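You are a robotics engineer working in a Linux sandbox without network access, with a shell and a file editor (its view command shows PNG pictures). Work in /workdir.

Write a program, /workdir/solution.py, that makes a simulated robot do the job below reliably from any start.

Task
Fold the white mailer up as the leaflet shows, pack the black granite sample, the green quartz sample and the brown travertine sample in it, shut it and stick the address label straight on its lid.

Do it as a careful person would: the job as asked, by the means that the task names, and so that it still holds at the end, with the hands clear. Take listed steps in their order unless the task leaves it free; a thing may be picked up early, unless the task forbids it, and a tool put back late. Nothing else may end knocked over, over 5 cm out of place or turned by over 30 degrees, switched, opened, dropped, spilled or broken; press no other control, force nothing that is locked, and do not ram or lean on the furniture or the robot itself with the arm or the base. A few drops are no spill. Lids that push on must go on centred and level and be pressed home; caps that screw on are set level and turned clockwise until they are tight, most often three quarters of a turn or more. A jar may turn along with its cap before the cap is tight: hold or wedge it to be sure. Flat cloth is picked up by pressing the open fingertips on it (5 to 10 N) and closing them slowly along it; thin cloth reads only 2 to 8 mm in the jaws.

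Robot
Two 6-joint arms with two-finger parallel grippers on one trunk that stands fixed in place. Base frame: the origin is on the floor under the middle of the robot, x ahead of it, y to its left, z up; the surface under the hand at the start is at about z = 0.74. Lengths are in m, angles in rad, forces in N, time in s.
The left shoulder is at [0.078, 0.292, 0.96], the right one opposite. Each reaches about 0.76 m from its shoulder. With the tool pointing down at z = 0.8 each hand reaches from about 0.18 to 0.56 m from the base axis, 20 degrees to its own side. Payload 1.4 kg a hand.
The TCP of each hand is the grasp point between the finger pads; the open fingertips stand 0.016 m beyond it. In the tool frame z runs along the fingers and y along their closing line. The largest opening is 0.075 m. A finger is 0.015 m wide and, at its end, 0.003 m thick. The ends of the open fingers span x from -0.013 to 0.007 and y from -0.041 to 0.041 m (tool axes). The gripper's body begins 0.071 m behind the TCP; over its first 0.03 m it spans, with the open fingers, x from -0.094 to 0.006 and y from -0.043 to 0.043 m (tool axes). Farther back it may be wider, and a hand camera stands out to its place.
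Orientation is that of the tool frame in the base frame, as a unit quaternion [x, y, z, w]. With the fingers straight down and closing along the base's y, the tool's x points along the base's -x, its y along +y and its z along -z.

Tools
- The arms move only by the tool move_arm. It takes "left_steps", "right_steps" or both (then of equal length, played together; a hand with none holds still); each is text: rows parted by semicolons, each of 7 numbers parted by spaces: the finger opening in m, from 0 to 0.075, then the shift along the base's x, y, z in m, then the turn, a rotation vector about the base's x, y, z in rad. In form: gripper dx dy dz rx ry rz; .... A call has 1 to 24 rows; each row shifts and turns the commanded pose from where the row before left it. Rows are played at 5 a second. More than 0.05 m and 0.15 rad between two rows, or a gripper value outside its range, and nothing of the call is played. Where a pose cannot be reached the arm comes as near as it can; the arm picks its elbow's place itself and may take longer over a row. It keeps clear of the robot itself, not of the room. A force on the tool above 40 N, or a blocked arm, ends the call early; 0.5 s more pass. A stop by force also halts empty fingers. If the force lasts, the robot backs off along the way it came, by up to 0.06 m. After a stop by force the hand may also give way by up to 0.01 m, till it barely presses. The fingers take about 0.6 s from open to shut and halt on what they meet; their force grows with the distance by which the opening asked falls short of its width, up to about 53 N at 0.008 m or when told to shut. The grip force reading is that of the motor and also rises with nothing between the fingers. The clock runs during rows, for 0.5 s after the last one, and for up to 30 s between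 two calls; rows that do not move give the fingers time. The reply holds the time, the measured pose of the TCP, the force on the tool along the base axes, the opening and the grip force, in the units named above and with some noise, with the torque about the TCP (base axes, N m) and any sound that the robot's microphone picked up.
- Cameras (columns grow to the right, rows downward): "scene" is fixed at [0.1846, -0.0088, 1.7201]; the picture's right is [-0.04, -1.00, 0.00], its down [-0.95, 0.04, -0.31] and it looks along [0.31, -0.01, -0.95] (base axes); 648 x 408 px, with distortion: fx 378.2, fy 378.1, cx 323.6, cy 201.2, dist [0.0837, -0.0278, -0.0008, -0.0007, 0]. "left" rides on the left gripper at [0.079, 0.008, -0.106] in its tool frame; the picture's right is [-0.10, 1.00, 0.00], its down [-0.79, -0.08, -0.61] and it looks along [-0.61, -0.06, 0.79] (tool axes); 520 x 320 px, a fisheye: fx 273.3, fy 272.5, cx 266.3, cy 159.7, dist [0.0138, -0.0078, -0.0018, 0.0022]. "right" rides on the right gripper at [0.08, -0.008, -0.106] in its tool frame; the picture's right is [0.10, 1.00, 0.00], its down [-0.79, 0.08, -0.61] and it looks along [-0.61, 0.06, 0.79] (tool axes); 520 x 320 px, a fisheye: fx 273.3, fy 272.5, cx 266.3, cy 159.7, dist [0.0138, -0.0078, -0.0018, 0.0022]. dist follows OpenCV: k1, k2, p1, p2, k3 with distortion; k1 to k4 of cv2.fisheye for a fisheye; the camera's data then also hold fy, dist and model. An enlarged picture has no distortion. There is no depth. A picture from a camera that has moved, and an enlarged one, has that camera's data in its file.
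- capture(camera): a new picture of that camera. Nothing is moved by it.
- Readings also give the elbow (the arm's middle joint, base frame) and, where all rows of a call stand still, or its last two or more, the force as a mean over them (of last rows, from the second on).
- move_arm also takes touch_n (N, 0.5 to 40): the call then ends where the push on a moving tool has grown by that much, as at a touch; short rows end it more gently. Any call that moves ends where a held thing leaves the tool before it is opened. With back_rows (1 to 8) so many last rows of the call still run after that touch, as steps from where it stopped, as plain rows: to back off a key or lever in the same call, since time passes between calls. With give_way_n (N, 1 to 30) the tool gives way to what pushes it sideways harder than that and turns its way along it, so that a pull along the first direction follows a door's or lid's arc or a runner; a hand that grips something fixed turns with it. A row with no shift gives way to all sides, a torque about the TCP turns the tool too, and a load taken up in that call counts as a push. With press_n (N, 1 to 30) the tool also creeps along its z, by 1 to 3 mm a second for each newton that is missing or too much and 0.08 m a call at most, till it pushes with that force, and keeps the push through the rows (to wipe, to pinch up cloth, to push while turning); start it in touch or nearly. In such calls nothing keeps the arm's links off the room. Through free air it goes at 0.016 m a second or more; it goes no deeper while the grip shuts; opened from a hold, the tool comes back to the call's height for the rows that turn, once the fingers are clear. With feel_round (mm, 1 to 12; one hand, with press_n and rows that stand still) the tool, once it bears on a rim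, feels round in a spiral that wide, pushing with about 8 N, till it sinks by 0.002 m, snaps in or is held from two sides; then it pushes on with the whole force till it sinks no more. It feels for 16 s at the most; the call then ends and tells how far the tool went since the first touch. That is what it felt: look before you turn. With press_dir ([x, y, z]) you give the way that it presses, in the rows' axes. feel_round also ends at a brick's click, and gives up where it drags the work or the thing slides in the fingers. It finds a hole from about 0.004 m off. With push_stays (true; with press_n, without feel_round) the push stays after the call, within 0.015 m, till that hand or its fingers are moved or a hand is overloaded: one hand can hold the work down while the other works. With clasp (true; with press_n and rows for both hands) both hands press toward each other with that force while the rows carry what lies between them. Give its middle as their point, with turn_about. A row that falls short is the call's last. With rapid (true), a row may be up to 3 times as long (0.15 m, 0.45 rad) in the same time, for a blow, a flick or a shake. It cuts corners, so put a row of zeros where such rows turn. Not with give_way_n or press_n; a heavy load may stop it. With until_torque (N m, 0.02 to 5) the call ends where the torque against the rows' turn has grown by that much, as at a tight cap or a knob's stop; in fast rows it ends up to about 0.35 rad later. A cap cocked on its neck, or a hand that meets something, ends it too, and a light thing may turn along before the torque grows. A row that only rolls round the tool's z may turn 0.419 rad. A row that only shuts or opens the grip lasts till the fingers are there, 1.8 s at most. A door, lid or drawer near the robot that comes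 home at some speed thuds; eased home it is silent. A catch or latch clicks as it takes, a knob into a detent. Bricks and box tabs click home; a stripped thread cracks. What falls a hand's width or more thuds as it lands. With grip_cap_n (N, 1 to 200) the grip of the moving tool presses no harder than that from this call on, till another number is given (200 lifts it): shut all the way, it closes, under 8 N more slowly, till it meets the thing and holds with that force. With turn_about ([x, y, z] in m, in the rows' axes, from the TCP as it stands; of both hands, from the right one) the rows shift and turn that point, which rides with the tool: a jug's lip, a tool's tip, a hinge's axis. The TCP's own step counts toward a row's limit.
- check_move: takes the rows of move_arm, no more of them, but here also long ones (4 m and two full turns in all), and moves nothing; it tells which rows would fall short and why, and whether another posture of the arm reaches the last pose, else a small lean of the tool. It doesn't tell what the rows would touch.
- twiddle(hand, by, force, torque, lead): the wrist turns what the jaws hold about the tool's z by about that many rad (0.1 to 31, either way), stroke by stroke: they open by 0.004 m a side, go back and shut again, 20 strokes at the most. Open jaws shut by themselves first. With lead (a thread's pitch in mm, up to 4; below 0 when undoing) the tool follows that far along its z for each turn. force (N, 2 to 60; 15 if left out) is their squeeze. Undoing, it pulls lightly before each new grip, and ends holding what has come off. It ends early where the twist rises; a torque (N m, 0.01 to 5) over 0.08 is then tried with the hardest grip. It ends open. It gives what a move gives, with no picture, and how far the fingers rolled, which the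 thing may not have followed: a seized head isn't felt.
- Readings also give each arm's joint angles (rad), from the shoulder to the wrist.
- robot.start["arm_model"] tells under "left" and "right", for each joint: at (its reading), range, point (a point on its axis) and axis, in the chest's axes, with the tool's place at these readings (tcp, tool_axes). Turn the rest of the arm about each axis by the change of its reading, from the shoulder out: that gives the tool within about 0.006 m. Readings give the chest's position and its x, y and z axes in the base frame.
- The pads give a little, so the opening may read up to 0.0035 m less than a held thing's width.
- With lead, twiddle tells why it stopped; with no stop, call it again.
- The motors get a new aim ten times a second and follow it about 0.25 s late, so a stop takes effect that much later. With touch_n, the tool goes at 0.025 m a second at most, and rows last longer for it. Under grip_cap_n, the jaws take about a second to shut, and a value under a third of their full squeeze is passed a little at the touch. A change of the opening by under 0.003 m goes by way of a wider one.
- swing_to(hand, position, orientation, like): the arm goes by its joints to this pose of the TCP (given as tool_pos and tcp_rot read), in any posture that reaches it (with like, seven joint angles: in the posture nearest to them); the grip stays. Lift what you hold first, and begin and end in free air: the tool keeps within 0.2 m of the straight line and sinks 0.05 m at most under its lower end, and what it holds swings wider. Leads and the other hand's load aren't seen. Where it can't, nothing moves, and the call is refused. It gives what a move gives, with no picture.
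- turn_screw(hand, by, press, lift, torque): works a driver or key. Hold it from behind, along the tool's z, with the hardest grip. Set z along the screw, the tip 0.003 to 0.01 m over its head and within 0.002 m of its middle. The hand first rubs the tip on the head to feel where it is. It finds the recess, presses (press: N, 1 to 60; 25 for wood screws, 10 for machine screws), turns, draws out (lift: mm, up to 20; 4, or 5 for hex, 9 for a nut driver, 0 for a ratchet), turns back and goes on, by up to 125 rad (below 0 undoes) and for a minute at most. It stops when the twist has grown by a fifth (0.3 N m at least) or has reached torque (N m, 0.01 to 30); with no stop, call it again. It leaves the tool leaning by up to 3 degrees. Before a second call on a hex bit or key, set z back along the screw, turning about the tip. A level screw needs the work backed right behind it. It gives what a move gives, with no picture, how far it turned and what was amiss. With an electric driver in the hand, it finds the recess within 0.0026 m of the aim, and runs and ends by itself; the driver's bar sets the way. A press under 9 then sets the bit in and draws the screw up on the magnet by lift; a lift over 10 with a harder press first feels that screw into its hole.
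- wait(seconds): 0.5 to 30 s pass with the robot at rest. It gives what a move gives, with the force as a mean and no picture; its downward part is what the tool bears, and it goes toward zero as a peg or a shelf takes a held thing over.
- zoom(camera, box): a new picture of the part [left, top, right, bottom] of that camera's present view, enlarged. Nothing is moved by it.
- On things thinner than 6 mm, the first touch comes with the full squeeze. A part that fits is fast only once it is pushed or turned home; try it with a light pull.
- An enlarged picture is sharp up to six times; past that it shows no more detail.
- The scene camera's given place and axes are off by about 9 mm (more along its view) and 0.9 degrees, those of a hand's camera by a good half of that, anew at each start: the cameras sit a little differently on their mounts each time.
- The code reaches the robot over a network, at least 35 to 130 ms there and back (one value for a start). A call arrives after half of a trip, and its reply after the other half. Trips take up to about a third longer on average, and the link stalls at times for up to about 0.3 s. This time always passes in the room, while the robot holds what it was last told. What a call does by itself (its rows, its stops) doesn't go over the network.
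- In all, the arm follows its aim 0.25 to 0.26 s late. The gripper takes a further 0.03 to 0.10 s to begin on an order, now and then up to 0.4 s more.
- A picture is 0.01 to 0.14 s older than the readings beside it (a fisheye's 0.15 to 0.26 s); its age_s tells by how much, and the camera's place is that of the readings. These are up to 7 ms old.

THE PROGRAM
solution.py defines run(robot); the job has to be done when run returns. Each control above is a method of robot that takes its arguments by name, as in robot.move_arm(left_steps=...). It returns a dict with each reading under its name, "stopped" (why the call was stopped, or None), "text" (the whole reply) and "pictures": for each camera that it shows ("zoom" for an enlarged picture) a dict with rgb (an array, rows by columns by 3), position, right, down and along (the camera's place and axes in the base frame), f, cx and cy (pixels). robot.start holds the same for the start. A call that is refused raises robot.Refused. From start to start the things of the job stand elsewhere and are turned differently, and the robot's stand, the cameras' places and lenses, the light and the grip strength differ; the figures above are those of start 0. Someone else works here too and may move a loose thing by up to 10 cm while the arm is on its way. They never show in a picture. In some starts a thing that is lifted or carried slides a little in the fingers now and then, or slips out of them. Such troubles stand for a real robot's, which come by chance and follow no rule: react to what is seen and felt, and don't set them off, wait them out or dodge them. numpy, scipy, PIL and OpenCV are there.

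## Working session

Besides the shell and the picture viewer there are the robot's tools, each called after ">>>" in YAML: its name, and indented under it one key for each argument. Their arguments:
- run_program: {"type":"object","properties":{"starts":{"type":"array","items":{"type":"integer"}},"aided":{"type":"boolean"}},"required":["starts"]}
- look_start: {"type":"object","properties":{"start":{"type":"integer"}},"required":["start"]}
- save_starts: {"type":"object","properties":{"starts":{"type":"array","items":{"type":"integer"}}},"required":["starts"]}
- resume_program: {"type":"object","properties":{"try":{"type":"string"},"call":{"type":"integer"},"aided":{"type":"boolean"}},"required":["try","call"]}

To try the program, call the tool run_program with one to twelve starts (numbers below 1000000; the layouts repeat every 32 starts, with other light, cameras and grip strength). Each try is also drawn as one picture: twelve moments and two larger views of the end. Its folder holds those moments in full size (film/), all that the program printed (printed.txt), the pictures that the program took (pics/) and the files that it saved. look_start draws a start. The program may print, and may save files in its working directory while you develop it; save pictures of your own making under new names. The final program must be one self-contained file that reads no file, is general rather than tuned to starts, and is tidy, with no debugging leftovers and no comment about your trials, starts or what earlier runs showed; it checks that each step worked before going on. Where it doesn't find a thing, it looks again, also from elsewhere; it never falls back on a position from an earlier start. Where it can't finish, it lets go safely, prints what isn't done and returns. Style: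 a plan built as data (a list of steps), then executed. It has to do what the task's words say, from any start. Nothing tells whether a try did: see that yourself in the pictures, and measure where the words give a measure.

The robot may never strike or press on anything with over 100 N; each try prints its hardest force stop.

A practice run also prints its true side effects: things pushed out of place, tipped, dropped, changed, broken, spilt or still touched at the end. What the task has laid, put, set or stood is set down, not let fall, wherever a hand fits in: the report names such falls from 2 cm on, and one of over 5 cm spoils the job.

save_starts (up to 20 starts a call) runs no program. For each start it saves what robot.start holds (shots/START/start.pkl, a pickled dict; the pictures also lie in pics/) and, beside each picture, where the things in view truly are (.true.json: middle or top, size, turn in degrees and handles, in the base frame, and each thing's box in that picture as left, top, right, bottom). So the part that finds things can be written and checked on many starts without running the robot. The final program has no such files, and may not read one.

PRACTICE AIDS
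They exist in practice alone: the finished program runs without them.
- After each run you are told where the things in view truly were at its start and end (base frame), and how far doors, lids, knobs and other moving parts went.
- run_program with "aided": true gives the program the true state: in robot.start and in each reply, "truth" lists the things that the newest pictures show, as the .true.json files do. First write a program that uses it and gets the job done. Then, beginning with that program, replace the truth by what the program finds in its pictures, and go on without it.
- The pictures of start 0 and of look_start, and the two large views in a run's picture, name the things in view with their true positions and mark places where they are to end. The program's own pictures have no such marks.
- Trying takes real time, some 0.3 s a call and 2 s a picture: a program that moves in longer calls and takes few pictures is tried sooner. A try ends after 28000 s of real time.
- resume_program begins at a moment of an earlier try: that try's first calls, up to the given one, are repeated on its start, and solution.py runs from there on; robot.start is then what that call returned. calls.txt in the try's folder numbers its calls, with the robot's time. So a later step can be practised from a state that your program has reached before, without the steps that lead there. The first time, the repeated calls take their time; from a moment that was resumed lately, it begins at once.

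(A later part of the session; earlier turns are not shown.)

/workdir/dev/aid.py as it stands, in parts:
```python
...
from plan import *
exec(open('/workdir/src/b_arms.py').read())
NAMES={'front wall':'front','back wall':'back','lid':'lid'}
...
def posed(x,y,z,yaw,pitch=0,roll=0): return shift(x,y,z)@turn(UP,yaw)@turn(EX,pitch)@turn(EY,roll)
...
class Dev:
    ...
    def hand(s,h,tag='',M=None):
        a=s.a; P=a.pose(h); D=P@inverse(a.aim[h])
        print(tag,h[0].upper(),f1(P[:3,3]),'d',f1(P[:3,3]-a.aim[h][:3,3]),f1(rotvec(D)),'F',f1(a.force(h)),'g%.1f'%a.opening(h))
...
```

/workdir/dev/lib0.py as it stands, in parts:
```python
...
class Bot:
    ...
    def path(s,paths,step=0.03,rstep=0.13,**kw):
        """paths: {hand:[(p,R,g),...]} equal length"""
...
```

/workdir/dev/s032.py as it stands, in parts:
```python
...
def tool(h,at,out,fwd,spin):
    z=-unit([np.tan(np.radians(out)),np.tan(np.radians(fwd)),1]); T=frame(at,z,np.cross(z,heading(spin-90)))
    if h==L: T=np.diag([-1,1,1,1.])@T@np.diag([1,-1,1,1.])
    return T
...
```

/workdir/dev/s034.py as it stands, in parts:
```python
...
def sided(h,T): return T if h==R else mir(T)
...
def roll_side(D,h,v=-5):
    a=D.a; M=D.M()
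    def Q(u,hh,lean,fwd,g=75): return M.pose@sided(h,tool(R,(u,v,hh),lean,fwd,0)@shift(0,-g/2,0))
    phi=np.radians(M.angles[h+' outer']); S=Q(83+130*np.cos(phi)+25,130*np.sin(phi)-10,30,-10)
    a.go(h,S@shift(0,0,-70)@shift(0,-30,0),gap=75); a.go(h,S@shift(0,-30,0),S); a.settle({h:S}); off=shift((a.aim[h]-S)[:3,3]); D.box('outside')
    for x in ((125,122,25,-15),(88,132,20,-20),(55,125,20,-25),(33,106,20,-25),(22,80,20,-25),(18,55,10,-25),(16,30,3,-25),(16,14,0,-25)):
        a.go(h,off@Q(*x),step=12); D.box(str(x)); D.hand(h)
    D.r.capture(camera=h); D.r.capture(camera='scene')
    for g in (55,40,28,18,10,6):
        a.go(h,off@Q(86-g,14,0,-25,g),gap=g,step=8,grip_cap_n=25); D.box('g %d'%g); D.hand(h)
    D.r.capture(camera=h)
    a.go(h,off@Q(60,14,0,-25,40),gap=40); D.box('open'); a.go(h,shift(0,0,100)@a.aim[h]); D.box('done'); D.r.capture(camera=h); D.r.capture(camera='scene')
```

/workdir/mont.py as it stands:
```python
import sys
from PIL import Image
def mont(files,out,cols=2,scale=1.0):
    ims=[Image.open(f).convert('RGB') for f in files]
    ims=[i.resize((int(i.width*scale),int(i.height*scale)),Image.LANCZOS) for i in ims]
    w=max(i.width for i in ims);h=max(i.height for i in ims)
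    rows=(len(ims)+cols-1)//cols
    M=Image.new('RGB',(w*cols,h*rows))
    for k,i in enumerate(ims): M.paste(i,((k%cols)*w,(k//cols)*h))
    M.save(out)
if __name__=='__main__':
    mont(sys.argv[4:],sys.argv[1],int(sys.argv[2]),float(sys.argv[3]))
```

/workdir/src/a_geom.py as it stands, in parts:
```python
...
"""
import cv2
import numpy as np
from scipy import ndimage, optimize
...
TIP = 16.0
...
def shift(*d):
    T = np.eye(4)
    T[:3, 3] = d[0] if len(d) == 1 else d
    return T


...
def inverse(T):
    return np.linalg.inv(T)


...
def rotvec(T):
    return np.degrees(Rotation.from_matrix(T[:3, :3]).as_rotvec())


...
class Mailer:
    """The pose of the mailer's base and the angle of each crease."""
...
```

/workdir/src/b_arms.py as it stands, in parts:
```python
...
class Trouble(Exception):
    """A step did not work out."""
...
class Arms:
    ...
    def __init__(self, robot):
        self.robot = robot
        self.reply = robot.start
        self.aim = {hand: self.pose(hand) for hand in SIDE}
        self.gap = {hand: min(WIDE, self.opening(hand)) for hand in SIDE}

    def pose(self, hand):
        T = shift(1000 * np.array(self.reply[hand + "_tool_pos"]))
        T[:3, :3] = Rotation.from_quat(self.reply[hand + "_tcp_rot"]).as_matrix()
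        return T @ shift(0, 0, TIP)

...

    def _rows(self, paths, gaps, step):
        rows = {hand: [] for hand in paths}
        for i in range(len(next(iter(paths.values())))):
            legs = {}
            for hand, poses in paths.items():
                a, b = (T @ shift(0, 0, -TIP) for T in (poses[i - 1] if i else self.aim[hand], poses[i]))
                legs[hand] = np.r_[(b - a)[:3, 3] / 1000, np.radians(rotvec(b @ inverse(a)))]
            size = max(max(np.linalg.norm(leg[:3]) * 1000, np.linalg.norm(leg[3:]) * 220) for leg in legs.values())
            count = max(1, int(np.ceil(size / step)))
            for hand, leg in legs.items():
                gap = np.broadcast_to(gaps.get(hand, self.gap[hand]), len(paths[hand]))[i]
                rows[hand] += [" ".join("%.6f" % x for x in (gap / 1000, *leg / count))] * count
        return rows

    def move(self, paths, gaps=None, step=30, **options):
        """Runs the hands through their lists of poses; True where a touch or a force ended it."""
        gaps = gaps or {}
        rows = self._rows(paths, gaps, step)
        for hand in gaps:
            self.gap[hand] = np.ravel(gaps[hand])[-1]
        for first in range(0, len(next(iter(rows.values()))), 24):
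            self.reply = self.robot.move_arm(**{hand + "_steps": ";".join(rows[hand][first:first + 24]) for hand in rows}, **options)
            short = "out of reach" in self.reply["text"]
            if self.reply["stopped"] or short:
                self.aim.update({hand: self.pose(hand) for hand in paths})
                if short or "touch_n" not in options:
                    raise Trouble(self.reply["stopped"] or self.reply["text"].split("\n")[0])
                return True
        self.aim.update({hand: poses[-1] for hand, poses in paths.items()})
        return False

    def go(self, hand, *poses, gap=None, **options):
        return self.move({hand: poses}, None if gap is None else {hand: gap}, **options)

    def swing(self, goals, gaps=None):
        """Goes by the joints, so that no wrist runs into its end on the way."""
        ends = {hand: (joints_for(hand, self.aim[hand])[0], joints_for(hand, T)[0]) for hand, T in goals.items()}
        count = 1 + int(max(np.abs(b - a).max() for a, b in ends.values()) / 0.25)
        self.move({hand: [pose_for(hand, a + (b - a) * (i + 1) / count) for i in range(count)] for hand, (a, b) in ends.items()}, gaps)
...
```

```bash
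cd /workdir; cat runs/034_start12/log.txt; tail -30 runs/034_start12/calls.txt | cut -c1-160; ls runs/034_start12 runs/034_start12/film; cat dev/plan.py | head -60
```

```text
z0 -0.14082384413575255 [-0.1953 -0.0995 -0.937 ]
   lift t=211 (388 -60 742) (-89 0 0) e1 back=61 front=74 LBE=-1 LFE=-1 RBE=78? RFE=76 RI=8 RO=4 RT=8
   walk t=219 (388 -60 742) (-88 0 0) e1 back=61 front=74 LBE=-1 LFE=-1 RBE=78 RFE=76? RI=7 RO=14 RT=8
   phi 30 t=220 (388 -60 742) (-88 0 -0) e1 back=61 front=74 LBE=-1 LFE=-1 RBE=78? RFE=76 RI=8 RO=24 RT=9
   phi 45 t=222 (388 -60 742) (-88 0 -0) e1 back=61 front=74 LBE=-1 LFE=-1 RBE=78? RFE=76 RI=7 RO=39 RT=8
   phi 60 t=223 (388 -60 742) (-88 0 0) e1 back=61 front=74 LBE=-1 LFE=-1 RBE=78? RFE=76 RI=6 RO=54 RT=7
   phi 75 t=224 (388 -60 742) (-88 0 0) e1 back=61 front=72 LBE=-1 LFE=-1 RBE=78 RFE=81 RI=6 RO=69 RT=7
   phi 90 t=225 (388 -60 742) (-88 0 -0) e1 back=61 front=72 LBE=-1 LFE=-1 RBE=86 RFE=87 RI=6 RO=84 RT=6
   phi 102 t=226 (388 -60 742) (-88 0 0) e1 back=61 front=72 LBE=-1 LFE=-1 RBE=94 RFE=96 RI=8 RO=92 RT=10
   raised t=237 (388 -61 742) (-89 0 0) e1 back=61 front=72 LBE=-1 LFE=-1 RBE=78 RFE=76 RI=1 RO=92? RT=1
   outside t=241 (388 -61 742) (-88 0 -0) e1 back=61 front=72 LBE=-1 LFE=-1 RBE=78 RFE=76 RI=1 RO=50 RT=1
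   (125, 122, 25, -15) t=242 (388 -61 742) (-88 0 -0) e1 back=61 front=72 LBE=-1 LFE=-1 RBE=78? RFE=76 RI=1 RO=50 RT=1
 R (387 -219 848) d (1 2 -1) (-0 0 0) F (2 -0 -1) g74.8
   (88, 132, 20, -20) t=243 (388 -61 742) (-88 0 -0) e1 back=61 front=72 LBE=-1 LFE=-1 RBE=78? RFE=76 RI=1 RO=56 RT=1
 R (386 -185 862) d (1 1 -1) (0 -0 0) F (3 -0 -0) g74.8
   (55, 125, 20, -25) t=244 (388 -61 742) (-88 0 -0) e1 back=61 front=71 LBE=-1 LFE=-1 RBE=78 RFE=79 RI=2 RO=65 RT=2
 R (385 -153 855) d (0 -0 -1) (-0 -0 0) F (2 0 1) g74.8
   (33, 106, 20, -25) t=246 (388 -61 742) (-88 0 -0) e1 back=61 front=70 LBE=-1 LFE=-1 RBE=80 RFE=83 RI=1 RO=73 RT=2
 R (384 -131 836) d (0 -1 -1) (-1 -0 0) F (-3 -1 1) g74.8
TROUBLE stopped in row 3 (right hand): the force on the tool passed its limit at 47 N (the readings are from after the stop); the commanded pose is now the measured one
time_s: 246.9
left_tool_pos: [0.3875, -0.0178, 0.7592]
left_tcp_rot: [0.475, 0.812, -0.328, 0.091]
left_wrist_force: [0.4, 1.9, 3.0]
left_torque: [0.03, 0.0, -0.05]
left_opening: 0.0
left_gripper_force: 41.4
left_joint angles: [0.578, 0.899, 0.0, 1.527, 0.461, 0.918, -0.394]
left_elbow: [0.2501, 0.1759, 1.124]
right_tool_pos: [0.3778, -0.1483, 0.8409]
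right_tcp_rot: [0.019, 0.97, 0.127, 0.205]
right_wrist_force: [-2.6, -3.6, 5.7]
right_torque: [-0.3, 0.1, 0.07]
right_opening: 0.0748
right_gripper_force: 0.9
right_joint angles: [0.354, 0.199, 0.0, 2.239, 0.223, 1.485, 0.414]
right_elbow: [0.128, -0.2751, 1.2192]
right joints allow a turn about the tool's z of: [1.571, -2.618]
chest position: [-0.0, 0.0001, 0.9601]
chest axes: [[1.0, 0.0, 0.0001], [0.0, 1.0, 0.0], [-0.0001, 0.0, 1.0]]
stops so far: 1, the hardest at 47 N
stopped in row 3 (right hand): the force on the tool passed its limit
   end t=247 (388 -61 742) (-89 0 0) e1 back=61 front=70 LBE=-1 LFE=-1 RBE=78 RFE=78 RI=2 RO=62 RT=7
  File "solution.py", line 6, in run
    raise_side(D,R); roll_side(D,R)
                     ~~~~~~~~~^^^^^
  File "/workdir/dev/s034.py", line 23, in roll_side
    a.go(h,off@Q(*x),step=12); D.box(str(x)); D.hand(h)
    ~~~~^^^^^^^^^^^^^^^^^^^^^

79 188.9 s move_arm
80 189.9 s move_arm
81 198.5 s wait
82 200.7 s move_arm
83 202.1 s move_arm
84 202.2 s capture
85 204.2 s move_arm
86 205.6 s move_arm
87 206.4 s move_arm
88 208.0 s move_arm
89 211.0 s move_arm
90 216.4 s move_arm
91 219.3 s move_arm
92 220.3 s move_arm
93 221.5 s move_arm
94 222.7 s move_arm
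95 223.9 s move_arm
96 225.1 s move_arm
97 226.4 s move_arm
98 233.0 s wait
99 235.8 s move_arm
100 237.0 s move_arm
101 238.2 s move_arm
102 239.8 s move_arm
103 240.6 s move_arm
104 241.9 s move_arm
105 243.3 s move_arm
106 244.5 s move_arm
107 245.8 s move_arm
108 246.9 s move_arm
runs/034_start12:
calls.txt
film
film.png
log.txt
pics
printed.txt
solution.py

runs/034_start12/film:
00_154s.png
01_163s.png
02_176s.png
03_176s.png
04_186s.png
05_198s.png
06_202s.png
07_216s.png
08_233s.png
09_233s.png
10_246s.png
11_247s.png
import sys,pickle,json
sys.path.insert(0,'/workdir/dev')
exec(open('/workdir/src/a_geom.py').read())
np.set_printoptions(precision=1,suppress=True,linewidth=200)
import geo as _g
from scipy.spatial import cKDTree
def ik(h,T):
    """returns margins(deg) dict-like array [j2,j3,j4,j5,j6], reach margin mm, capsule points"""
    W=apply(T,(-44,0,-166.3-16)); sy=300 if h==L else -300
    az=np.arctan2(W[1]-sy,W[0]-60); er=np.array([np.cos(az),np.sin(az),0]); et=np.array([-er[1],er[0],0])
    z=T[:3,2]; zt=z@et; q5=np.degrees(np.arcsin(np.clip(zt,-1,1)))
    best=None
    l=z-zt*et; l/=np.linalg.norm(l)+1e-9
    phi=np.arctan2(-l[2],l@er); n=np.sin(phi)*er+np.cos(phi)*UP
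    q6=np.degrees(np.arctan2(np.cross(n,-T[:3,0])@z,-T[:3,0]@n))
    P4=W-74*l; S=np.array([60,sy,960.])+20*er
    r=(P4-S)@er; hh=P4[2]-960; D=np.hypot(r,hh); a,b=264,252.2
    reach=a+b-D; Dc=np.clip(D,30,a+b-0.01)
    q2=np.arctan2(r,hh)-np.arccos((a*a+Dc*Dc-b*b)/(2*a*Dc))
    E=S+a*(np.sin(q2)*er+np.cos(q2)*UP)
    f=P4-E; fp=np.arctan2(-f[2],f@er)+np.arctan2(60,245)
    q3=fp-q2+np.pi/2; q4=phi-fp
    q=np.array([np.degrees(az),np.degrees(q2),np.degrees(q3),np.degrees(q4),q5,q6])
    m=min(118-q[1],q[1]+88,175-q[2],88-abs(q[3]),88-abs(q[4]),118-abs(q[5]),reach-8)
    return q,m,(S,E,P4,W,n)
_HP={}
def hand_cloud(h,g):
    k=(h,round(g))
    if k not in _HP:
        P=_g.hand_pts(g/1000,h,parts=True); P={n:v*1000-[0,0,16] for n,v in P.items()}
        _HP[k]=(np.vstack([P['f1'],P['f2']])[::2],np.vstack([P['body'],P['cam']]))
    return _HP[k]
def arm_spheres(h,T):
    q,m,(S,E,P4,W,n)=ik(h,T)
    C=[(E+(P4-E)*t,40) for t in np.linspace(0,0.85,6)]+[(P4,36),(W+n*40,35),(W,33)]+[(S+(E-S)*t,42) for t in (0.4,0.7)]
    return np.array([c for c,_ in C]),np.array([r for _,r in C],float)
_ED={}
for n,(_,_,_,o) in PANELS.items():
    o=np.array(o,float); d=np.roll(o,-1,0)-o; N=np.stack([d[:,1],-d[:,0]],1); N/=np.linalg.norm(N,axis=1)[:,None]
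    if (N[0]@(o.mean(0)-o[0]))>0: N=-N
    _ED[n]=(N,(N*o).sum(1))
def pdist(M,name,P):
    Q=apply(inverse(M.panel(name)),P); N,c=_ED[name]
    o=(Q[:,:2]@N.T-c).max(1); w=np.abs(Q[:,2])-1.5
    return np.where(o>0,np.hypot(o,np.maximum(w,0)),w)
def chest(P): return np.maximum(P[:,0]-168,P[:,2]-875)
def clear(h,T,g,M=None,skip=(),other=None):
    """dict of clearances"""
    F,B=hand_cloud(h,g); F=apply(T,F); B=apply(T,B); C,r=arm_spheres(h,T); q,m,_=ik(h,T)
    out={'joint':m,'table':min(B[:,2].min(),(C[:,2]-r).min())-TABLE,'ftable':F[:,2].min()-TABLE,'chest':min(chest(np.vstack([F,B])).min(),(chest(C[:-2])-r[:-2]).min())}
    if M is not None:
        bb=(1e9,'')
        for n in PANELS:
            d=min(pdist(M,n,B).min(),(pdist(M,n,C)-r).min())
            if n not in skip: d=min(d,pdist(M,n,F).min())
            if d<bb[0]: bb=(d,n)
        out['box']=bb[0]; out['which']=bb[1]
    if other is not None:
        h2,T2,g2=other; P2=apply(T2,np.vstack(hand_cloud(h2,g2))); C2,r2=arm_spheres(h2,T2); P1=np.vstack([F,B])
        t2=cKDTree(P2); t1=cKDTree(P1)
```

```bash
cd /workdir; python mont.py /tmp/m.png 2 1 runs/034_start12/film/08_233s.png runs/034_start12/film/10_246s.png runs/034_start12/film/11_247s.png runs/034_start12/film/06_202s.png; ls start0/pics shots/12/pics 2>/dev/null
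```

```text
shots/12/pics:
000_left.json
000_left.png
000_left.true.json
000_right.json
000_right.png
000_right.true.json
000_scene.json
000_scene.png
000_scene.true.json

start0/pics:
000_left.json
000_left.png
000_right.json
000_right.png
000_scene.json
000_scene.png
```

View /tmp/m.png

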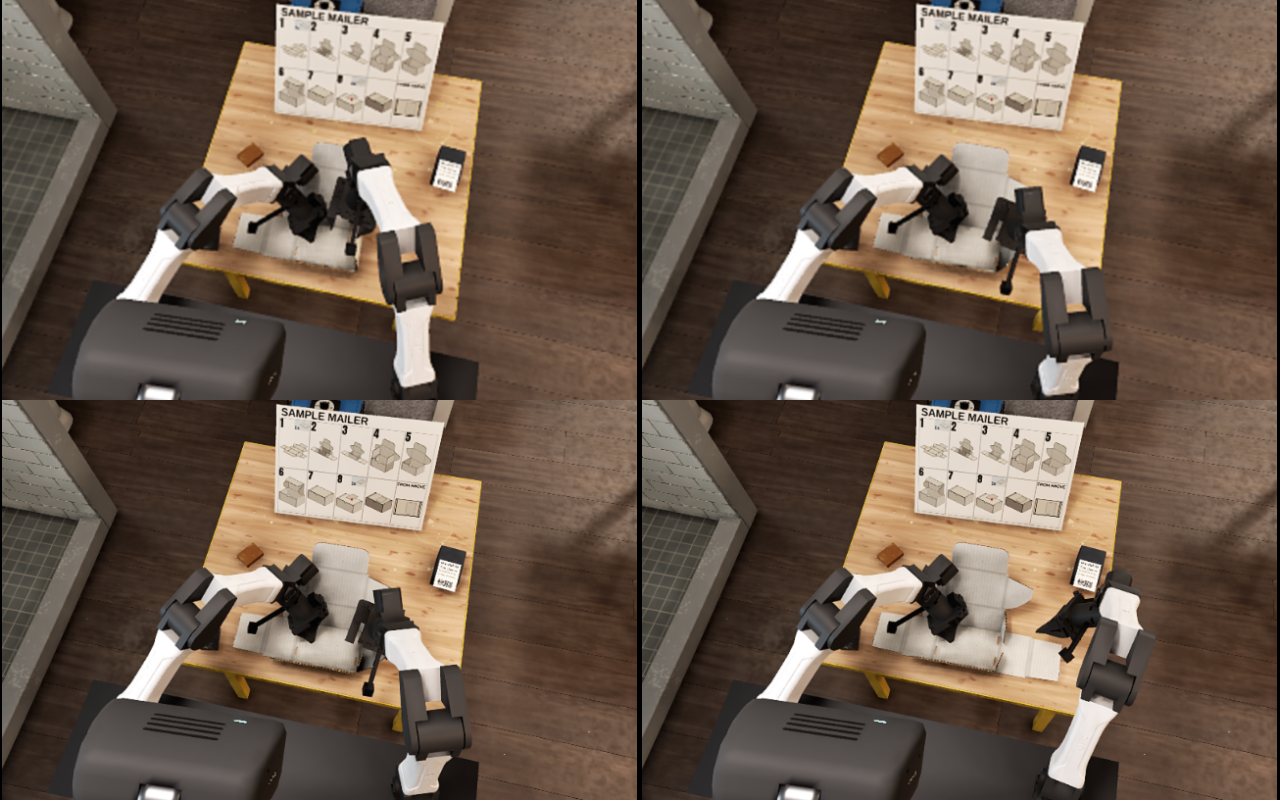

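```bash
cd /workdir; sed -i "s/phi=np.radians(M.angles\[h+' outer'\]);/phi=np.radians(50);/" dev/s034.py
cat > solution.py <<'E'
import sys; sys.path.insert(0,'/workdir/dev')
from s034 import *
@guarded
def run(D):
    a=D.a; D.T.M=Mailer(posed(388,-61,741.5,-88.5),{'front':72,'back':61,'right front ear':76,'right back ear':78,'right outer':50}); a.gap[L]=0; a.gap[R]=60
    roll_side(D,R)
E
```

```text
(no output)
```

>>> resume_program:
  try: "034_start12"
  call: 100
  aided: true

```text
start 12: the program ran to its end; ended at 260 s after 24 calls; force stops 0; side effects: sample box is still touched; sample box right side is still touched; sample box right inner is still touched; picture: runs/035_start12/film.png
truly, at the start (base frame, m): white mailer middle [0.388, -0.075, 0.741], turned -77.0 degrees; black granite sample middle [0.343, 0.238, 0.748], turned 100.0 degrees; white mailer inside top [0.392, -0.074, 0.743], turned -77.0 degrees; green quartz sample middle [0.49, 0.26, 0.748], turned -29.0 degrees; brown travertine sample middle [0.6, 0.201, 0.748], turned 55.0 degrees; address label middle [0.621, -0.328, 0.8], turned -96.0 degrees; white mailer front wall middle [0.299, -0.095, 0.741], turned to -0.0 degrees (shut 90.0, open 0.0); white mailer left inner wall middle [0.342, 0.122, 0.741], turned to 0.0 degrees (shut 90.0, open 0.0); white mailer left wall top middle [0.351, 0.083, 0.741], turned to 0.0 degrees (shut 90.0, open 0.0); white mailer right front ear middle [0.323, -0.197, 0.741], turned to -0.0 degrees (shut 90.0, open 0.0); white mailer left front ear middle [0.277, 0.006, 0.741], turned to -0.0 degrees (shut 90.0, open 0.0); white mailer left outer wall middle [0.361, 0.043, 0.741], turned to -0.0 degrees (shut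 90.0, open 0.0); white mailer right outer wall middle [0.415, -0.193, 0.741], turned to -0.0 degrees (shut 90.0, open 0.0); white mailer left back ear middle [0.452, 0.047, 0.741], turned to 0.0 degrees (shut 90.0, open 0.0); white mailer back wall middle [0.477, -0.054, 0.741], turned to -0.0 degrees (shut 90.0, open 0.0); white mailer right wall top middle [0.424, -0.233, 0.741], turned to 0.0 degrees (shut 90.0, open 0.0)
truly, at the end (base frame, m): white mailer middle [0.371, -0.114, 0.799], turned -92.0 degrees; black granite sample middle [0.343, 0.238, 0.748], turned 100.0 degrees; white mailer inside top [0.375, -0.113, 0.8], turned -92.0 degrees; green quartz sample middle [0.49, 0.26, 0.748], turned -29.0 degrees; brown travertine sample middle [0.6, 0.201, 0.748], turned 55.0 degrees; address label middle [0.621, -0.328, 0.8], turned -96.0 degrees; white mailer right inner wall middle [0.37, -0.143, 0.881], turned to 103.0 degrees (shut 90.0, open 0.0); white mailer right outer wall middle [0.368, -0.182, 0.867], turned to 82.6 degrees (shut 90.0, open 0.0); white mailer right front ear middle [0.323, -0.172, 0.868], turned to 86.0 degrees (shut 90.0, open 0.0); white mailer right wall top middle [0.368, -0.17, 0.906], turned to 19.3 degrees (shut 90.0, open 0.0); white mailer right back ear middle [0.422, -0.175, 0.87], turned to 85.0 degrees (shut 90.0, open 0.0); white mailer left outer wall middle [0.375, -0.001, 0.755], turned to 2.5 degrees (shut 90.0, open 0.0); white mailer front wall middle [0.303, -0.099, 0.83], turned to 67.9 degrees (shut 90.0, open 0.0); white mailer back wall middle [0.446, -0.104, 0.829], turned to 56.8 degrees (shut 90.0, open 0.0); white mailer left back ear middle [0.449, -0.009, 0.788], turned to -1.4 degrees (shut 90.0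, open 0.0); white mailer left front ear middle [0.307, -0.003, 0.79], turned to -1.1 degrees (shut 90.0, open 0.0)
truly, parts that move: white mailer front wall turns from 90 (shut) to 0 (open) degrees: -0 at the start, -0 to 73.9 on the way, 67.9 at the end; white mailer left inner wall turns from 90 (shut) to 0 (open) degrees: 0 at the start, 0 to 0.7 on the way, 0.6 at the end; white mailer left wall top turns from 90 (shut) to 0 (open) degrees: 0 at the start, 0 to 0.5 on the way, 0.5 at the end; white mailer right front ear turns from 90 (shut) to 0 (open) degrees: -0 at the start, -0 to 108.8 on the way, 86 at the end; white mailer left front ear turns from 90 (shut) to 0 (open) degrees: -0 at the start, -1.2 to -0 on the way, -1.1 at the end; white mailer left outer wall turns from 90 (shut) to 0 (open) degrees: -0 at the start, -0 to 2.5 on the way, 2.5 at the end; white mailer right outer wall turns from 90 (shut) to 0 (open) degrees: -0 at the start, -0 to 96.4 on the way, 82.6 at the end; white mailer left back ear turns from 90 (shut) to 0 (open) degrees: 0 at the start, -1.4 to 0 on the way, -1.4 at the end
```

```bash
cd /workdir; R=$(ls -d runs/* | tail -1); cat $R/log.txt | cut -c1-200 | head -60; ls $R/pics
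```

```text
   outside t=241 (388 -61 742) (-88 0 0) e1 back=61 front=72 LBE=-1 LFE=-1 RBE=78 RFE=76 RI=1 RO=50 RT=1
   (125, 122, 25, -15) t=243 (388 -61 742) (-88 0 0) e1 back=61 front=71 LBE=-1 LFE=-1 RBE=79 RFE=82 RI=2 RO=71 RT=2
 R (387 -221 848) d (1 -2 -0) (-0 0 0) F (2 -1 -0) g74.8
   (88, 132, 20, -20) t=244 (388 -61 742) (-89 0 0) e1 back=61 front=71 LBE=-1 LFE=-1 RBE=88 RFE=88 RI=3 RO=86 RT=3
 R (386 -185 861) d (0 -3 0) (-1 -0 0) F (2 -1 0) g74.8
   (55, 125, 20, -25) t=246 (388 -61 742) (-88 0 -0) e1 back=61 front=71 LBE=-1 LFE=-1 RBE=98 RFE=102 RI=10 RO=94 RT=12
 R (386 -153 855) d (1 -4 1) (-1 0 0) F (-1 -1 1) g74.5
   (33, 106, 20, -25) t=247 (388 -61 742) (-88 0 0) e1 back=61 front=71 LBE=-1 LFE=-1 RBE=103 RFE=109 RI=14 RO=96 RT=35
 R (385 -129 837) d (1 -2 2) (-0 -0 0) F (0 -2 3) g74.8
   (22, 80, 20, -25) t=248 (388 -61 741) (-88 0 0) e1 back=61 front=70 LBE=-1 LFE=-1 RBE=102 RFE=108 RI=20 RO=96 RT=63
 R (385 -118 810) d (1 -1 1) (-0 -0 0) F (-0 -2 3) g74.8
   (18, 55, 10, -25) t=249 (388 -61 742) (-88 0 0) e0 back=61 front=70 LBE=-1 LFE=-1 RBE=102 RFE=108 RI=39 RO=95 RT=69
 R (387 -114 794) d (2 1 3) (0 -0 0) F (-1 -1 2) g74.8
   (16, 30, 3, -25) t=251 (388 -61 742) (-89 0 0) e1 back=61 front=69 LBE=-1 LFE=-1 RBE=87 RFE=88 RI=49 RO=86 RT=71
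 R (387 -110 773) d (3 3 3) (1 -0 0) F (1 1 1) g74.8
   (16, 14, 0, -25) t=252 (388 -61 742) (-89 0 0) e1 back=61 front=69 LBE=-1 LFE=-1 RBE=88 RFE=88 RI=53 RO=88 RT=74
 R (386 -112 758) d (2 1 2) (1 -0 -0) F (-2 -3 2) g74.8
   g 55 t=253 (386 -65 742) (-90 0 0) e1 back=61 front=69 LBE=-1 LFE=-1 RBE=88 RFE=88 RI=75 RO=87 RT=58
 R (384 -118 756) d (0 -0 -0) (0 -0 0) F (-1 -0 0) g61.0
   g 40 t=254 (384 -71 742) (-90 0 0) e1 back=61 front=69 LBE=-1 LFE=-1 RBE=88 RFE=88 RI=97 RO=87 RT=40
 R (383 -127 755) d (-2 -1 -1) (-0 0 -0) F (2 7 0) g55.9
   g 28 t=255 (383 -76 742) (-91 0 0) e1 back=60 front=69 LBE=-1 LFE=-1 RBE=88 RFE=88 RI=101 RO=87 RT=36
 R (381 -132 755) d (-3 -0 -1) (-0 1 -0) F (3 6 0) g55.1
   g 18 t=256 (383 -80 742) (-91 0 0) e0 back=60 front=69 LBE=-1 LFE=-1 RBE=88 RFE=88 RI=104 RO=87 RT=33
 R (381 -136 755) d (-3 1 -1) (-0 1 -0) F (1 6 -0) g54.8
   g 10 t=257 (383 -82 742) (-91 0 0) e1 back=60 front=68 LBE=-1 LFE=-1 RBE=88 RFE=88 RI=106 RO=87 RT=31
 R (381 -139 755) d (-4 2 -1) (-0 1 -0) F (2 9 1) g54.8
   g 6 t=257 (382 -84 742) (-91 0 0) e0 back=60 front=68 LBE=-1 LFE=-1 RBE=88 RFE=88 RI=108 RO=87 RT=29
 R (381 -141 755) d (-4 2 -1) (0 1 -0) F (3 9 1) g54.5
   open t=258 (382 -84 742) (-91 0 0) e1 back=60 front=68 LBE=-1 LFE=-1 RBE=88 RFE=88 RI=109 RO=87 RT=28
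   done t=260 (371 -114 799) (-92 0 -22) e1 back=57 front=68 LBE=-1 LFE=-1 LO=2 RBE=85 RFE=86 RI=104 RO=83 RT=19
145_right.json
145_right.png
146_scene.json
146_scene.png
153_right.json
153_right.png
156_right.json
156_right.png
157_scene.json
157_scene.png
```

```bash
cd /workdir; python mont.py /tmp/m.png 2 1.2 runs/035_start12/pics/145_right.png runs/035_start12/pics/153_right.png; tail -26 runs/035_start12/calls.txt | tr '\n' ';'
```

```text
99 235.8 s move_arm;100 237.0 s move_arm;101 238.4 s move_arm;102 240.1 s move_arm;103 240.9 s move_arm;104 242.9 s move_arm;105 244.4 s move_arm;106 245.6 s move_arm;107 246.8 s move_arm;108 248.0 s move_arm;109 249.4 s move_arm;110 250.6 s move_arm;111 251.6 s move_arm;112 251.8 s capture;113 251.9 s capture;114 252.8 s move_arm;115 253.6 s move_arm;116 254.9 s move_arm;117 255.8 s move_arm;118 256.6 s move_arm;119 257.4 s move_arm;120 257.6 s capture;121 258.4 s move_arm;122 260.2 s move_arm;123 260.2 s capture;124 260.4 s capture;
```

View /tmp/m.png

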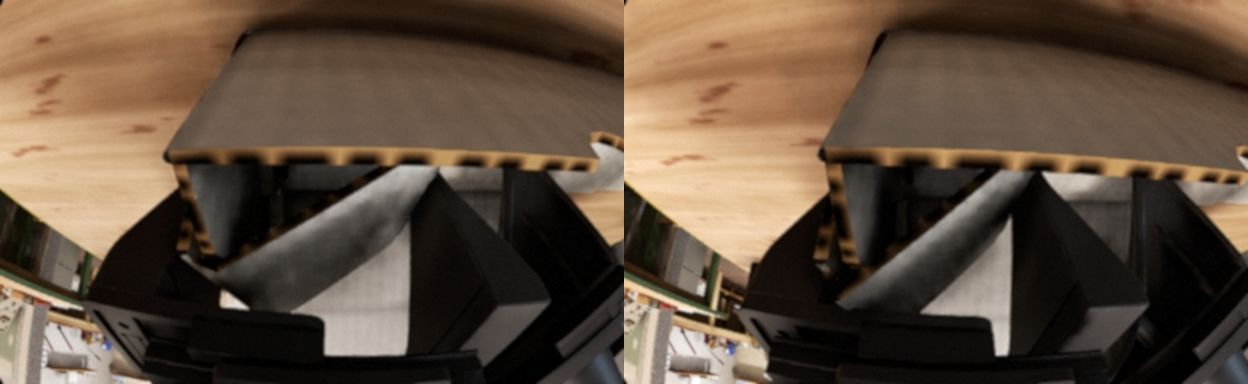

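```bash
cd /workdir; cat >> dev/s034.py <<'E'
def curl(D,h,M,off,v=-5):
    a=D.a
    def Q(u,hh,lean,fwd,g=75): return M.pose@sided(h,tool(R,(u,v,hh),lean,fwd,0)@shift(0,-g/2,0))
    for th,lean,g in ((200,12,75),(220,5,58),(235,0,44),(248,0,32),(258,0,22)):
        u,hh=80+57*np.cos(np.radians(th))-2,79+57*np.sin(np.radians(th))
        a.go(h,off@Q(u,hh,lean,-25,g),gap=g,step=8,grip_cap_n=25); D.box('th %d'%th); D.hand(h)
    for g in (14,9,5):
        a.go(h,*[off@Q(80+g/2-g,23,0,-25,g)]*2,gap=g,step=8); D.box('g %d'%g); D.hand(h); print(a.reply[h+'_gripper_force'])
    D.r.capture(camera=h)
    a.go(h,*[off@Q(65,23,0,-25,30)]*3,gap=30); D.box('open'); a.go(h,shift(0,0,100)@a.aim[h]); D.box('done'); D.r.capture(camera=h); D.r.capture(camera='scene')
E
cat > solution.py <<'E'
import sys; sys.path.insert(0,'/workdir/dev')
from s034 import *
@guarded
def run(D):
    a=D.a; D.T.M=Mailer(posed(388,-61,741.5,-88.5),{'front':72,'back':61,'right front ear':76,'right back ear':78,'right outer':50}); a.gap[L]=0; a.gap[R]=75
    curl(D,R,D.T.M,np.eye(4))
E
```

```text
(no output)
```

>>> resume_program:
  try: "035_start12"
  call: 108
  aided: true

```text
start 12: the program ran to its end; ended at 256 s after 6 calls; force stops 0; side effects: sample box is still touched; sample box right side is still touched; sample box right inner is still touched; picture: runs/036_start12/film.png
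truly, at the start (base frame, m): white mailer middle [0.388, -0.075, 0.741], turned -77.0 degrees; black granite sample middle [0.343, 0.238, 0.748], turned 100.0 degrees; white mailer inside top [0.392, -0.074, 0.743], turned -77.0 degrees; green quartz sample middle [0.49, 0.26, 0.748], turned -29.0 degrees; brown travertine sample middle [0.6, 0.201, 0.748], turned 55.0 degrees; address label middle [0.621, -0.328, 0.8], turned -96.0 degrees; white mailer front wall middle [0.299, -0.095, 0.741], turned to -0.0 degrees (shut 90.0, open 0.0); white mailer left inner wall middle [0.342, 0.122, 0.741], turned to 0.0 degrees (shut 90.0, open 0.0); white mailer left wall top middle [0.351, 0.083, 0.741], turned to 0.0 degrees (shut 90.0, open 0.0); white mailer right front ear middle [0.323, -0.197, 0.741], turned to -0.0 degrees (shut 90.0, open 0.0); white mailer left front ear middle [0.277, 0.006, 0.741], turned to -0.0 degrees (shut 90.0, open 0.0); white mailer left outer wall middle [0.361, 0.043, 0.741], turned to -0.0 degrees (shut 90.0, open 0.0); white mailer right outer wall middle [0.415, -0.193, 0.741], turned to -0.0 degrees (shut 90.0, open 0.0); white mailer left back ear middle [0.452, 0.047, 0.741], turned to 0.0 degrees (shut 90.0, open 0.0); white mailer back wall middle [0.477, -0.054, 0.741], turned to -0.0 degrees (shut 90.0, open 0.0); white mailer right wall top middle [0.424, -0.233, 0.741], turned to 0.0 degrees (shut 90.0, open 0.0)
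truly, at the end (base frame, m): white mailer middle [0.388, -0.062, 0.741], turned -88.0 degrees; black granite sample middle [0.343, 0.238, 0.748], turned 100.0 degrees; white mailer inside top [0.392, -0.062, 0.743], turned -88.0 degrees; green quartz sample middle [0.49, 0.26, 0.748], turned -29.0 degrees; brown travertine sample middle [0.6, 0.201, 0.748], turned 55.0 degrees; address label middle [0.621, -0.328, 0.8], turned -96.0 degrees; white mailer right outer wall middle [0.39, -0.145, 0.779], turned to 89.5 degrees (shut 90.0, open 0.0); white mailer right inner wall middle [0.39, -0.134, 0.783], turned to 105.7 degrees (shut 90.0, open 0.0); white mailer right front ear middle [0.345, -0.143, 0.784], turned to 89.3 degrees (shut 90.0, open 0.0); white mailer right wall top middle [0.39, -0.142, 0.818], turned to 67.0 degrees (shut 90.0, open 0.0); white mailer left outer wall middle [0.385, 0.059, 0.742], turned to 0.0 degrees (shut 90.0, open 0.0); white mailer back wall middle [0.46, -0.06, 0.774], turned to 61.0 degrees (shut 90.0, open 0.0); white mailer left back ear middle [0.457, 0.044, 0.773], turned to -1.3 degrees (shut 90.0, open 0.0); white mailer front wall middle [0.32, -0.064, 0.776], turned to 68.7 degrees (shut 90.0, open 0.0); white mailer left front ear middle [0.318, 0.04, 0.775], turned to -1.2 degrees (shut 90.0, open 0.0); white mailer left wall top middle [0.384, 0.1, 0.742], turned to 0.5 degrees (shut 90.0, open 0.0)
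truly, parts that move: white mailer front wall turns from 90 (shut) to 0 (open) degrees: -0 at the start, -0 to 71.7 on the way, 68.7 at the end; white mailer left inner wall turns from 90 (shut) to 0 (open) degrees: 0 at the start, 0 to 0.6 on the way, 0.6 at the end; white mailer left wall top turns from 90 (shut) to 0 (open) degrees: 0 at the start, 0 to 0.5 on the way, 0.5 at the end; white mailer right front ear turns from 90 (shut) to 0 (open) degrees: -0 at the start, -0 to 108.8 on the way, 89.3 at the end; white mailer left front ear turns from 90 (shut) to 0 (open) degrees: -0 at the start, -1.2 to -0 on the way, -1.2 at the end; white mailer left outer wall turns from 90 (shut) to 0 (open) degrees: -0 at the start, -0 to -0 on the way, 0 at the end; white mailer right outer wall turns from 90 (shut) to 0 (open) degrees: -0 at the start, -0 to 96.4 on the way, 89.5 at the end; white mailer left back ear turns from 90 (shut) to 0 (open) degrees: 0 at the start, -1.4 to 0 on the way, -1.3 at the end
```

```bash
cd /workdir; R=$(ls -d runs/* | tail -1); cat $R/log.txt | cut -c1-200 | head -60; ls $R/pics | grep png; python mont.py /tmp/m.png 2 1.2 $R/pics/*_right.png
```

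```text
   th 200 t=249 (388 -61 742) (-88 0 0) e1 back=61 front=70 LBE=-1 LFE=-1 RBE=102 RFE=108 RI=40 RO=96 RT=67
 R (386 -120 795) d (1 2 2) (1 -0 0) F (-1 -1 2) g74.8
   th 220 t=251 (388 -61 742) (-88 0 0) e1 back=61 front=69 LBE=-1 LFE=-1 RBE=88 RFE=89 RI=55 RO=88 RT=76
 R (387 -120 783) d (2 5 1) (1 -0 0) F (-3 -1 2) g57.8
   th 235 t=252 (388 -62 742) (-89 0 0) e1 back=61 front=69 LBE=-1 LFE=-1 RBE=89 RFE=89 RI=71 RO=88 RT=74
 R (387 -123 775) d (2 5 1) (1 -1 -0) F (3 3 -1) g44.6
   th 248 t=253 (388 -62 742) (-89 0 0) e1 back=61 front=69 LBE=-1 LFE=-1 RBE=89 RFE=89 RI=86 RO=89 RT=72
 R (387 -129 769) d (2 4 1) (1 -1 -0) F (1 1 2) g32.4
   th 258 t=255 (388 -62 742) (-89 0 0) e0 back=61 front=69 LBE=-1 LFE=-1 RBE=89 RFE=89 RI=98 RO=89 RT=70
 R (387 -134 766) d (2 4 1) (1 -0 -0) F (-0 1 2) g21.9
TROUBLE stopped in row 2 (right hand): the held thing left the tool; the commanded pose is now the measured one
time_s: 256.2
left_tool_pos: [0.3873, -0.0177, 0.7559]
left_tcp_rot: [0.478, 0.812, -0.323, 0.091]
left_wrist_force: [1.3, 5.6, 18.3]
left_still pressing with: 18
left_torque: [0.07, 0.1, -0.02]
left_opening: 0.0
left_gripper_force: 41.4
left_joint angles: [0.581, 0.902, 0.0, 1.531, 0.452, 0.929, -0.398]
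left_elbow: [0.2503, 0.1752, 1.124]
right_tool_pos: [0.3801, -0.1368, 0.7797]
right_tcp_rot: [-0.014, 0.975, 0.011, 0.22]
right_wrist_force: [-1.1, 1.3, 0.0]
right_torque: [-0.27, 0.08, 0.0]
right_opening: 0.017
right_gripper_force: 0.7
right_joint angles: [0.504, 0.421, 0.0, 2.21, 0.103, 1.756, 0.438]
right_elbow: [0.1721, -0.238, 1.201]
right joints allow a turn about the tool's z of: [1.571, -2.618]
chest position: [-0.0001, 0.0002, 0.9601]
chest axes: [[1.0, 0.0, 0.0002], [0.0, 1.0, -0.0002], [-0.0002, 0.0002, 1.0]]
stopped in row 2 (right hand): the held thing left the tool; the com
   end t=256 (388 -62 742) (-89 0 0) e0 back=61 front=69 LBE=-1 LFE=-1 RBE=89 RFE=89 RI=106 RO=90 RT=67
  File "solution.py", line 6, in run
    curl(D,R,D.T.M,np.eye(4))
    ~~~~^^^^^^^^^^^^^^^^^^^^^
  File "/workdir/dev/s034.py", line 36, in curl
    a.go(h,*[off@Q(80+g/2-g,23,0,-25,g)]*2,gap=g,step=8); D.box('g %d'%g); D.hand(h); print(a.reply[h+'_gripper_force'])
    ~~~~^^^^^^^^^^^^^^^^^^^^^^^^^^^^^^^^^^^^^^^^^^^^^^^^
ls: cannot access 'runs/036_start12/pics': No such file or directory
Traceback (most recent call last):
  File "/workdir/mont.py", line 12, in <module>
    mont(sys.argv[4:],sys.argv[1],int(sys.argv[2]),float(sys.argv[3]))
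    ~~~~^^^^^^^^^^^^^^^^^^^^^^^^^^^^^^^^^^^^^^^^^^^^^^^^^^^^^^^^^^^^^^
  File "/workdir/mont.py", line 4, in mont
    ims=[Image.open(f).convert('RGB') for f in files]
         ~~~~~~~~~~^^^
FileNotFoundError: [Errno 2] No such file or directory: 'runs/036_start12/pics/*_right.png'
```

```bash
cd /workdir; python - <<'E'
s=open('src/b_arms.py').read()
a=s.index("    def _rows"); b=s.index("    def go(")
s=s[:a]+'''    def _rows(self, paths, gaps, step):
        """The rows of move_arm for these poses, and for each row the number of the pose it leads to."""
        rows, leads_to = {hand: [] for hand in paths}, []
        for i in range(len(next(iter(paths.values())))):
            legs = {}
            for hand, poses in paths.items():
                a, b = (T @ shift(0, 0, -TIP) for T in (poses[i - 1] if i else self.aim[hand], poses[i]))
                legs[hand] = np.r_[(b - a)[:3, 3] / 1000, np.radians(rotvec(b @ inverse(a)))]
            size = max(max(np.linalg.norm(leg[:3]) * 1000, np.linalg.norm(leg[3:]) * 220) for leg in legs.values())
            count = max(1, int(np.ceil(size / step)))
            leads_to += [i] * count
            for hand, leg in legs.items():
                rows[hand] += [" ".join("%.6f" % x for x in (gaps[hand][i] / 1000, *leg / count))] * count
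        return rows, leads_to

    def move(self, paths, gaps=None, step=30, **options):
        """Runs the hands through their lists of poses; True where a touch ended it."""
        gaps = {hand: np.broadcast_to((gaps or {}).get(hand, self.gap[hand]), len(poses)) for hand, poses in paths.items()}
        rows, leads_to = self._rows(paths, gaps, step)
        self.gap.update({hand: gaps[hand][-1] for hand in paths})
        for first in range(0, len(leads_to), 24):
            self.reply = self.robot.move_arm(**{hand + "_steps": ";".join(rows[hand][first:first + 24]) for hand in rows}, **options)
            why = self.reply["stopped"]
            short = "out of reach" in self.reply["text"]
            if why or short:
                self.aim.update({hand: self.pose(hand) for hand in paths})
                if why and "left the tool" in why and not self.carrying:
                    row = re.search(r"row (\\d+)", why)
                    rest = leads_to[min(first + (int(row.group(1)) if row else 1), len(leads_to)) - 1]
                    return self.move({hand: paths[hand][rest:] for hand in paths}, {hand: gaps[hand][rest:] for hand in paths}, step, **options)
                if short or "touch_n" not in options:
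                    raise Trouble(why or self.reply["text"].split("\\n")[0])
                return True
        self.aim.update({hand: poses[-1] for hand, poses in paths.items()})
        return False

'''+s[b:]
s=s.replace("        self.reply = robot.start\n","        self.reply = robot.start\n        self.carrying = False\n")
open('src/b_arms.py','w').write(s)
s=open('src/a_geom.py').read().replace("import cv2\n","import re\n\nimport cv2\n"); open('src/a_geom.py','w').write(s)
E
tail -3 runs/036_start12/calls.txt
cat > solution.py <<'E'
import sys; sys.path.insert(0,'/workdir/dev')
from s034 import *
@guarded
def run(D):
    a=D.a; D.T.M=M=Mailer(posed(388,-62,741.5,-88.5),{'front':72,'back':61,'right front ear':76,'right back ear':78,'right outer':50}); a.gap[L]=0; a.gap[R]=17; h=R
    def Q(u,hh,lean,fwd,g=75): return M.pose@sided(h,tool(R,(u,-5,hh),lean,fwd,0)@shift(0,-g/2,0))
    for g in (14,10,7,4):
        a.go(h,*[Q(80-g/2,23,0,-25,g)]*3,gap=g,step=8,grip_cap_n=25); D.box('g %d'%g); D.hand(h); print(a.reply[h+'_gripper_force'], a.reply['text'][-200:])
    D.r.capture(camera=h)
    a.go(h,*[Q(65,23,0,-25,30)]*3,gap=30); D.box('open'); a.go(h,shift(0,0,100)@a.aim[h]); D.box('done'); D.r.capture(camera=h); D.r.capture(camera='scene')
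E
```

```text
112 253.4 s move_arm
113 254.7 s move_arm
114 256.2 s move_arm
```

>>> resume_program:
  try: "036_start12"
  call: 114
  aided: true

```text
start 12: the program ran to its end; ended at 266 s after 10 calls; force stops 0; side effects: sample box is still touched; picture: runs/037_start12/film.png
truly, at the start (base frame, m): white mailer middle [0.388, -0.075, 0.741], turned -77.0 degrees; black granite sample middle [0.343, 0.238, 0.748], turned 100.0 degrees; white mailer inside top [0.392, -0.074, 0.743], turned -77.0 degrees; green quartz sample middle [0.49, 0.26, 0.748], turned -29.0 degrees; brown travertine sample middle [0.6, 0.201, 0.748], turned 55.0 degrees; address label middle [0.621, -0.328, 0.8], turned -96.0 degrees; white mailer front wall middle [0.299, -0.095, 0.741], turned to -0.0 degrees (shut 90.0, open 0.0); white mailer left inner wall middle [0.342, 0.122, 0.741], turned to 0.0 degrees (shut 90.0, open 0.0); white mailer left wall top middle [0.351, 0.083, 0.741], turned to 0.0 degrees (shut 90.0, open 0.0); white mailer right front ear middle [0.323, -0.197, 0.741], turned to -0.0 degrees (shut 90.0, open 0.0); white mailer left front ear middle [0.277, 0.006, 0.741], turned to -0.0 degrees (shut 90.0, open 0.0); white mailer left outer wall middle [0.361, 0.043, 0.741], turned to -0.0 degrees (shut 90.0, open 0.0); white mailer right outer wall middle [0.415, -0.193, 0.741], turned to -0.0 degrees (shut 90.0, open 0.0); white mailer left back ear middle [0.452, 0.047, 0.741], turned to 0.0 degrees (shut 90.0, open 0.0); white mailer back wall middle [0.477, -0.054, 0.741], turned to -0.0 degrees (shut 90.0, open 0.0); white mailer right wall top middle [0.424, -0.233, 0.741], turned to 0.0 degrees (shut 90.0, open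 0.0)
truly, at the end (base frame, m): white mailer middle [0.388, -0.065, 0.741], turned -89.0 degrees; black granite sample middle [0.343, 0.238, 0.748], turned 100.0 degrees; white mailer inside top [0.392, -0.064, 0.743], turned -89.0 degrees; green quartz sample middle [0.49, 0.26, 0.748], turned -29.0 degrees; brown travertine sample middle [0.6, 0.201, 0.748], turned 55.0 degrees; address label middle [0.621, -0.328, 0.8], turned -96.0 degrees; white mailer right inner wall middle [0.389, -0.156, 0.821], turned to 67.4 degrees (shut 90.0, open 0.0); white mailer left outer wall middle [0.385, 0.056, 0.742], turned to 0.0 degrees (shut 90.0, open 0.0); white mailer right wall top middle [0.39, -0.191, 0.806], turned to 39.9 degrees (shut 90.0, open 0.0); white mailer back wall middle [0.46, -0.063, 0.774], turned to 61.0 degrees (shut 90.0, open 0.0); white mailer left back ear middle [0.457, 0.041, 0.773], turned to -1.3 degrees (shut 90.0, open 0.0); white mailer front wall middle [0.32, -0.066, 0.776], turned to 68.1 degrees (shut 90.0, open 0.0); white mailer left front ear middle [0.318, 0.038, 0.775], turned to -1.2 degrees (shut 90.0, open 0.0); white mailer right front ear middle [0.344, -0.151, 0.784], turned to 76.2 degrees (shut 90.0, open 0.0); white mailer right outer wall middle [0.39, -0.17, 0.772], turned to 54.1 degrees (shut 90.0, open 0.0); white mailer right back ear middle [0.44, -0.148, 0.784], turned to 78.3 degrees (shut 90.0, open 0.0)
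truly, parts that move: white mailer front wall turns from 90 (shut) to 0 (open) degrees: -0 at the start, -0 to 70.2 on the way, 68.1 at the end; white mailer left inner wall turns from 90 (shut) to 0 (open) degrees: 0 at the start, 0 to 0 on the way, 0 at the end; white mailer left wall top turns from 90 (shut) to 0 (open) degrees: 0 at the start, 0 to 0.5 on the way, 0.5 at the end; white mailer right front ear turns from 90 (shut) to 0 (open) degrees: -0 at the start, -0 to 108.3 on the way, 76.2 at the end; white mailer left front ear turns from 90 (shut) to 0 (open) degrees: -0 at the start, -1.2 to -0 on the way, -1.2 at the end; white mailer left outer wall turns from 90 (shut) to 0 (open) degrees: -0 at the start, -0 to 0.1 on the way, 0 at the end; white mailer right outer wall turns from 90 (shut) to 0 (open) degrees: -0 at the start, -0 to 95.9 on the way, 54.1 at the end; white mailer left back ear turns from 90 (shut) to 0 (open) degrees: 0 at the start, -1.4 to 0 on the way, -1.3 at the end
```

```bash
cd /workdir; R=$(ls -d runs/* | tail -1); cat $R/log.txt | cut -c1-200 | grep -v -e chest -e joint -e elbow| head -60; ls $R/pics | grep png; python mont.py /tmp/m.png 2 1.2 $R/pics/*_right.png
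```

```text
   g 14 t=257 (388 -63 742) (-89 0 0) e1 back=61 front=69 LBE=-1 LFE=-1 RBE=89 RFE=89 RI=109 RO=90 RT=66
 R (387 -139 765) d (2 3 1) (1 -0 0) F (1 1 1) g14.3
1.8 -0.239, 1.2011]
   g 10 t=260 (388 -63 742) (-89 0 0) e1 back=61 front=68 LBE=-1 LFE=-1 RBE=90 RFE=90 RI=115 RO=90 RT=65
 R (386 -141 765) d (1 1 1) (0 -0 0) F (1 2 3) g10.3
5.5 -0.239, 1.2011]
   g 7 t=261 (387 -63 742) (-89 0 0) e1 back=61 front=68 LBE=-1 LFE=-1 RBE=90 RFE=90 RI=115 RO=90 RT=64
 R (386 -141 765) d (1 1 1) (-0 -0 1) F (-1 2 1) g9.2
26.7 -0.239, 1.2011]
   g 4 t=262 (388 -63 742) (-89 0 0) e1 back=61 front=68 LBE=-1 LFE=-1 RBE=90 RFE=90 RI=115 RO=90 RT=64
 R (386 -142 765) d (1 1 1) (-0 -0 1) F (-1 2 1) g9.2
26.3 -0.239, 1.2011]
   open t=264 (388 -64 742) (-89 -0 0) e1 back=61 front=68 LBE=-1 LFE=-1 RBE=90? RFE=89 RI=109 RO=90 RT=59
   done t=265 (388 -65 742) (-89 0 0) e1 back=61 front=68 LBE=-1 LFE=-1 RBE=90? RFE=76 RI=67 RO=54 RT=40
157_right.png
160_right.png
161_scene.png
```

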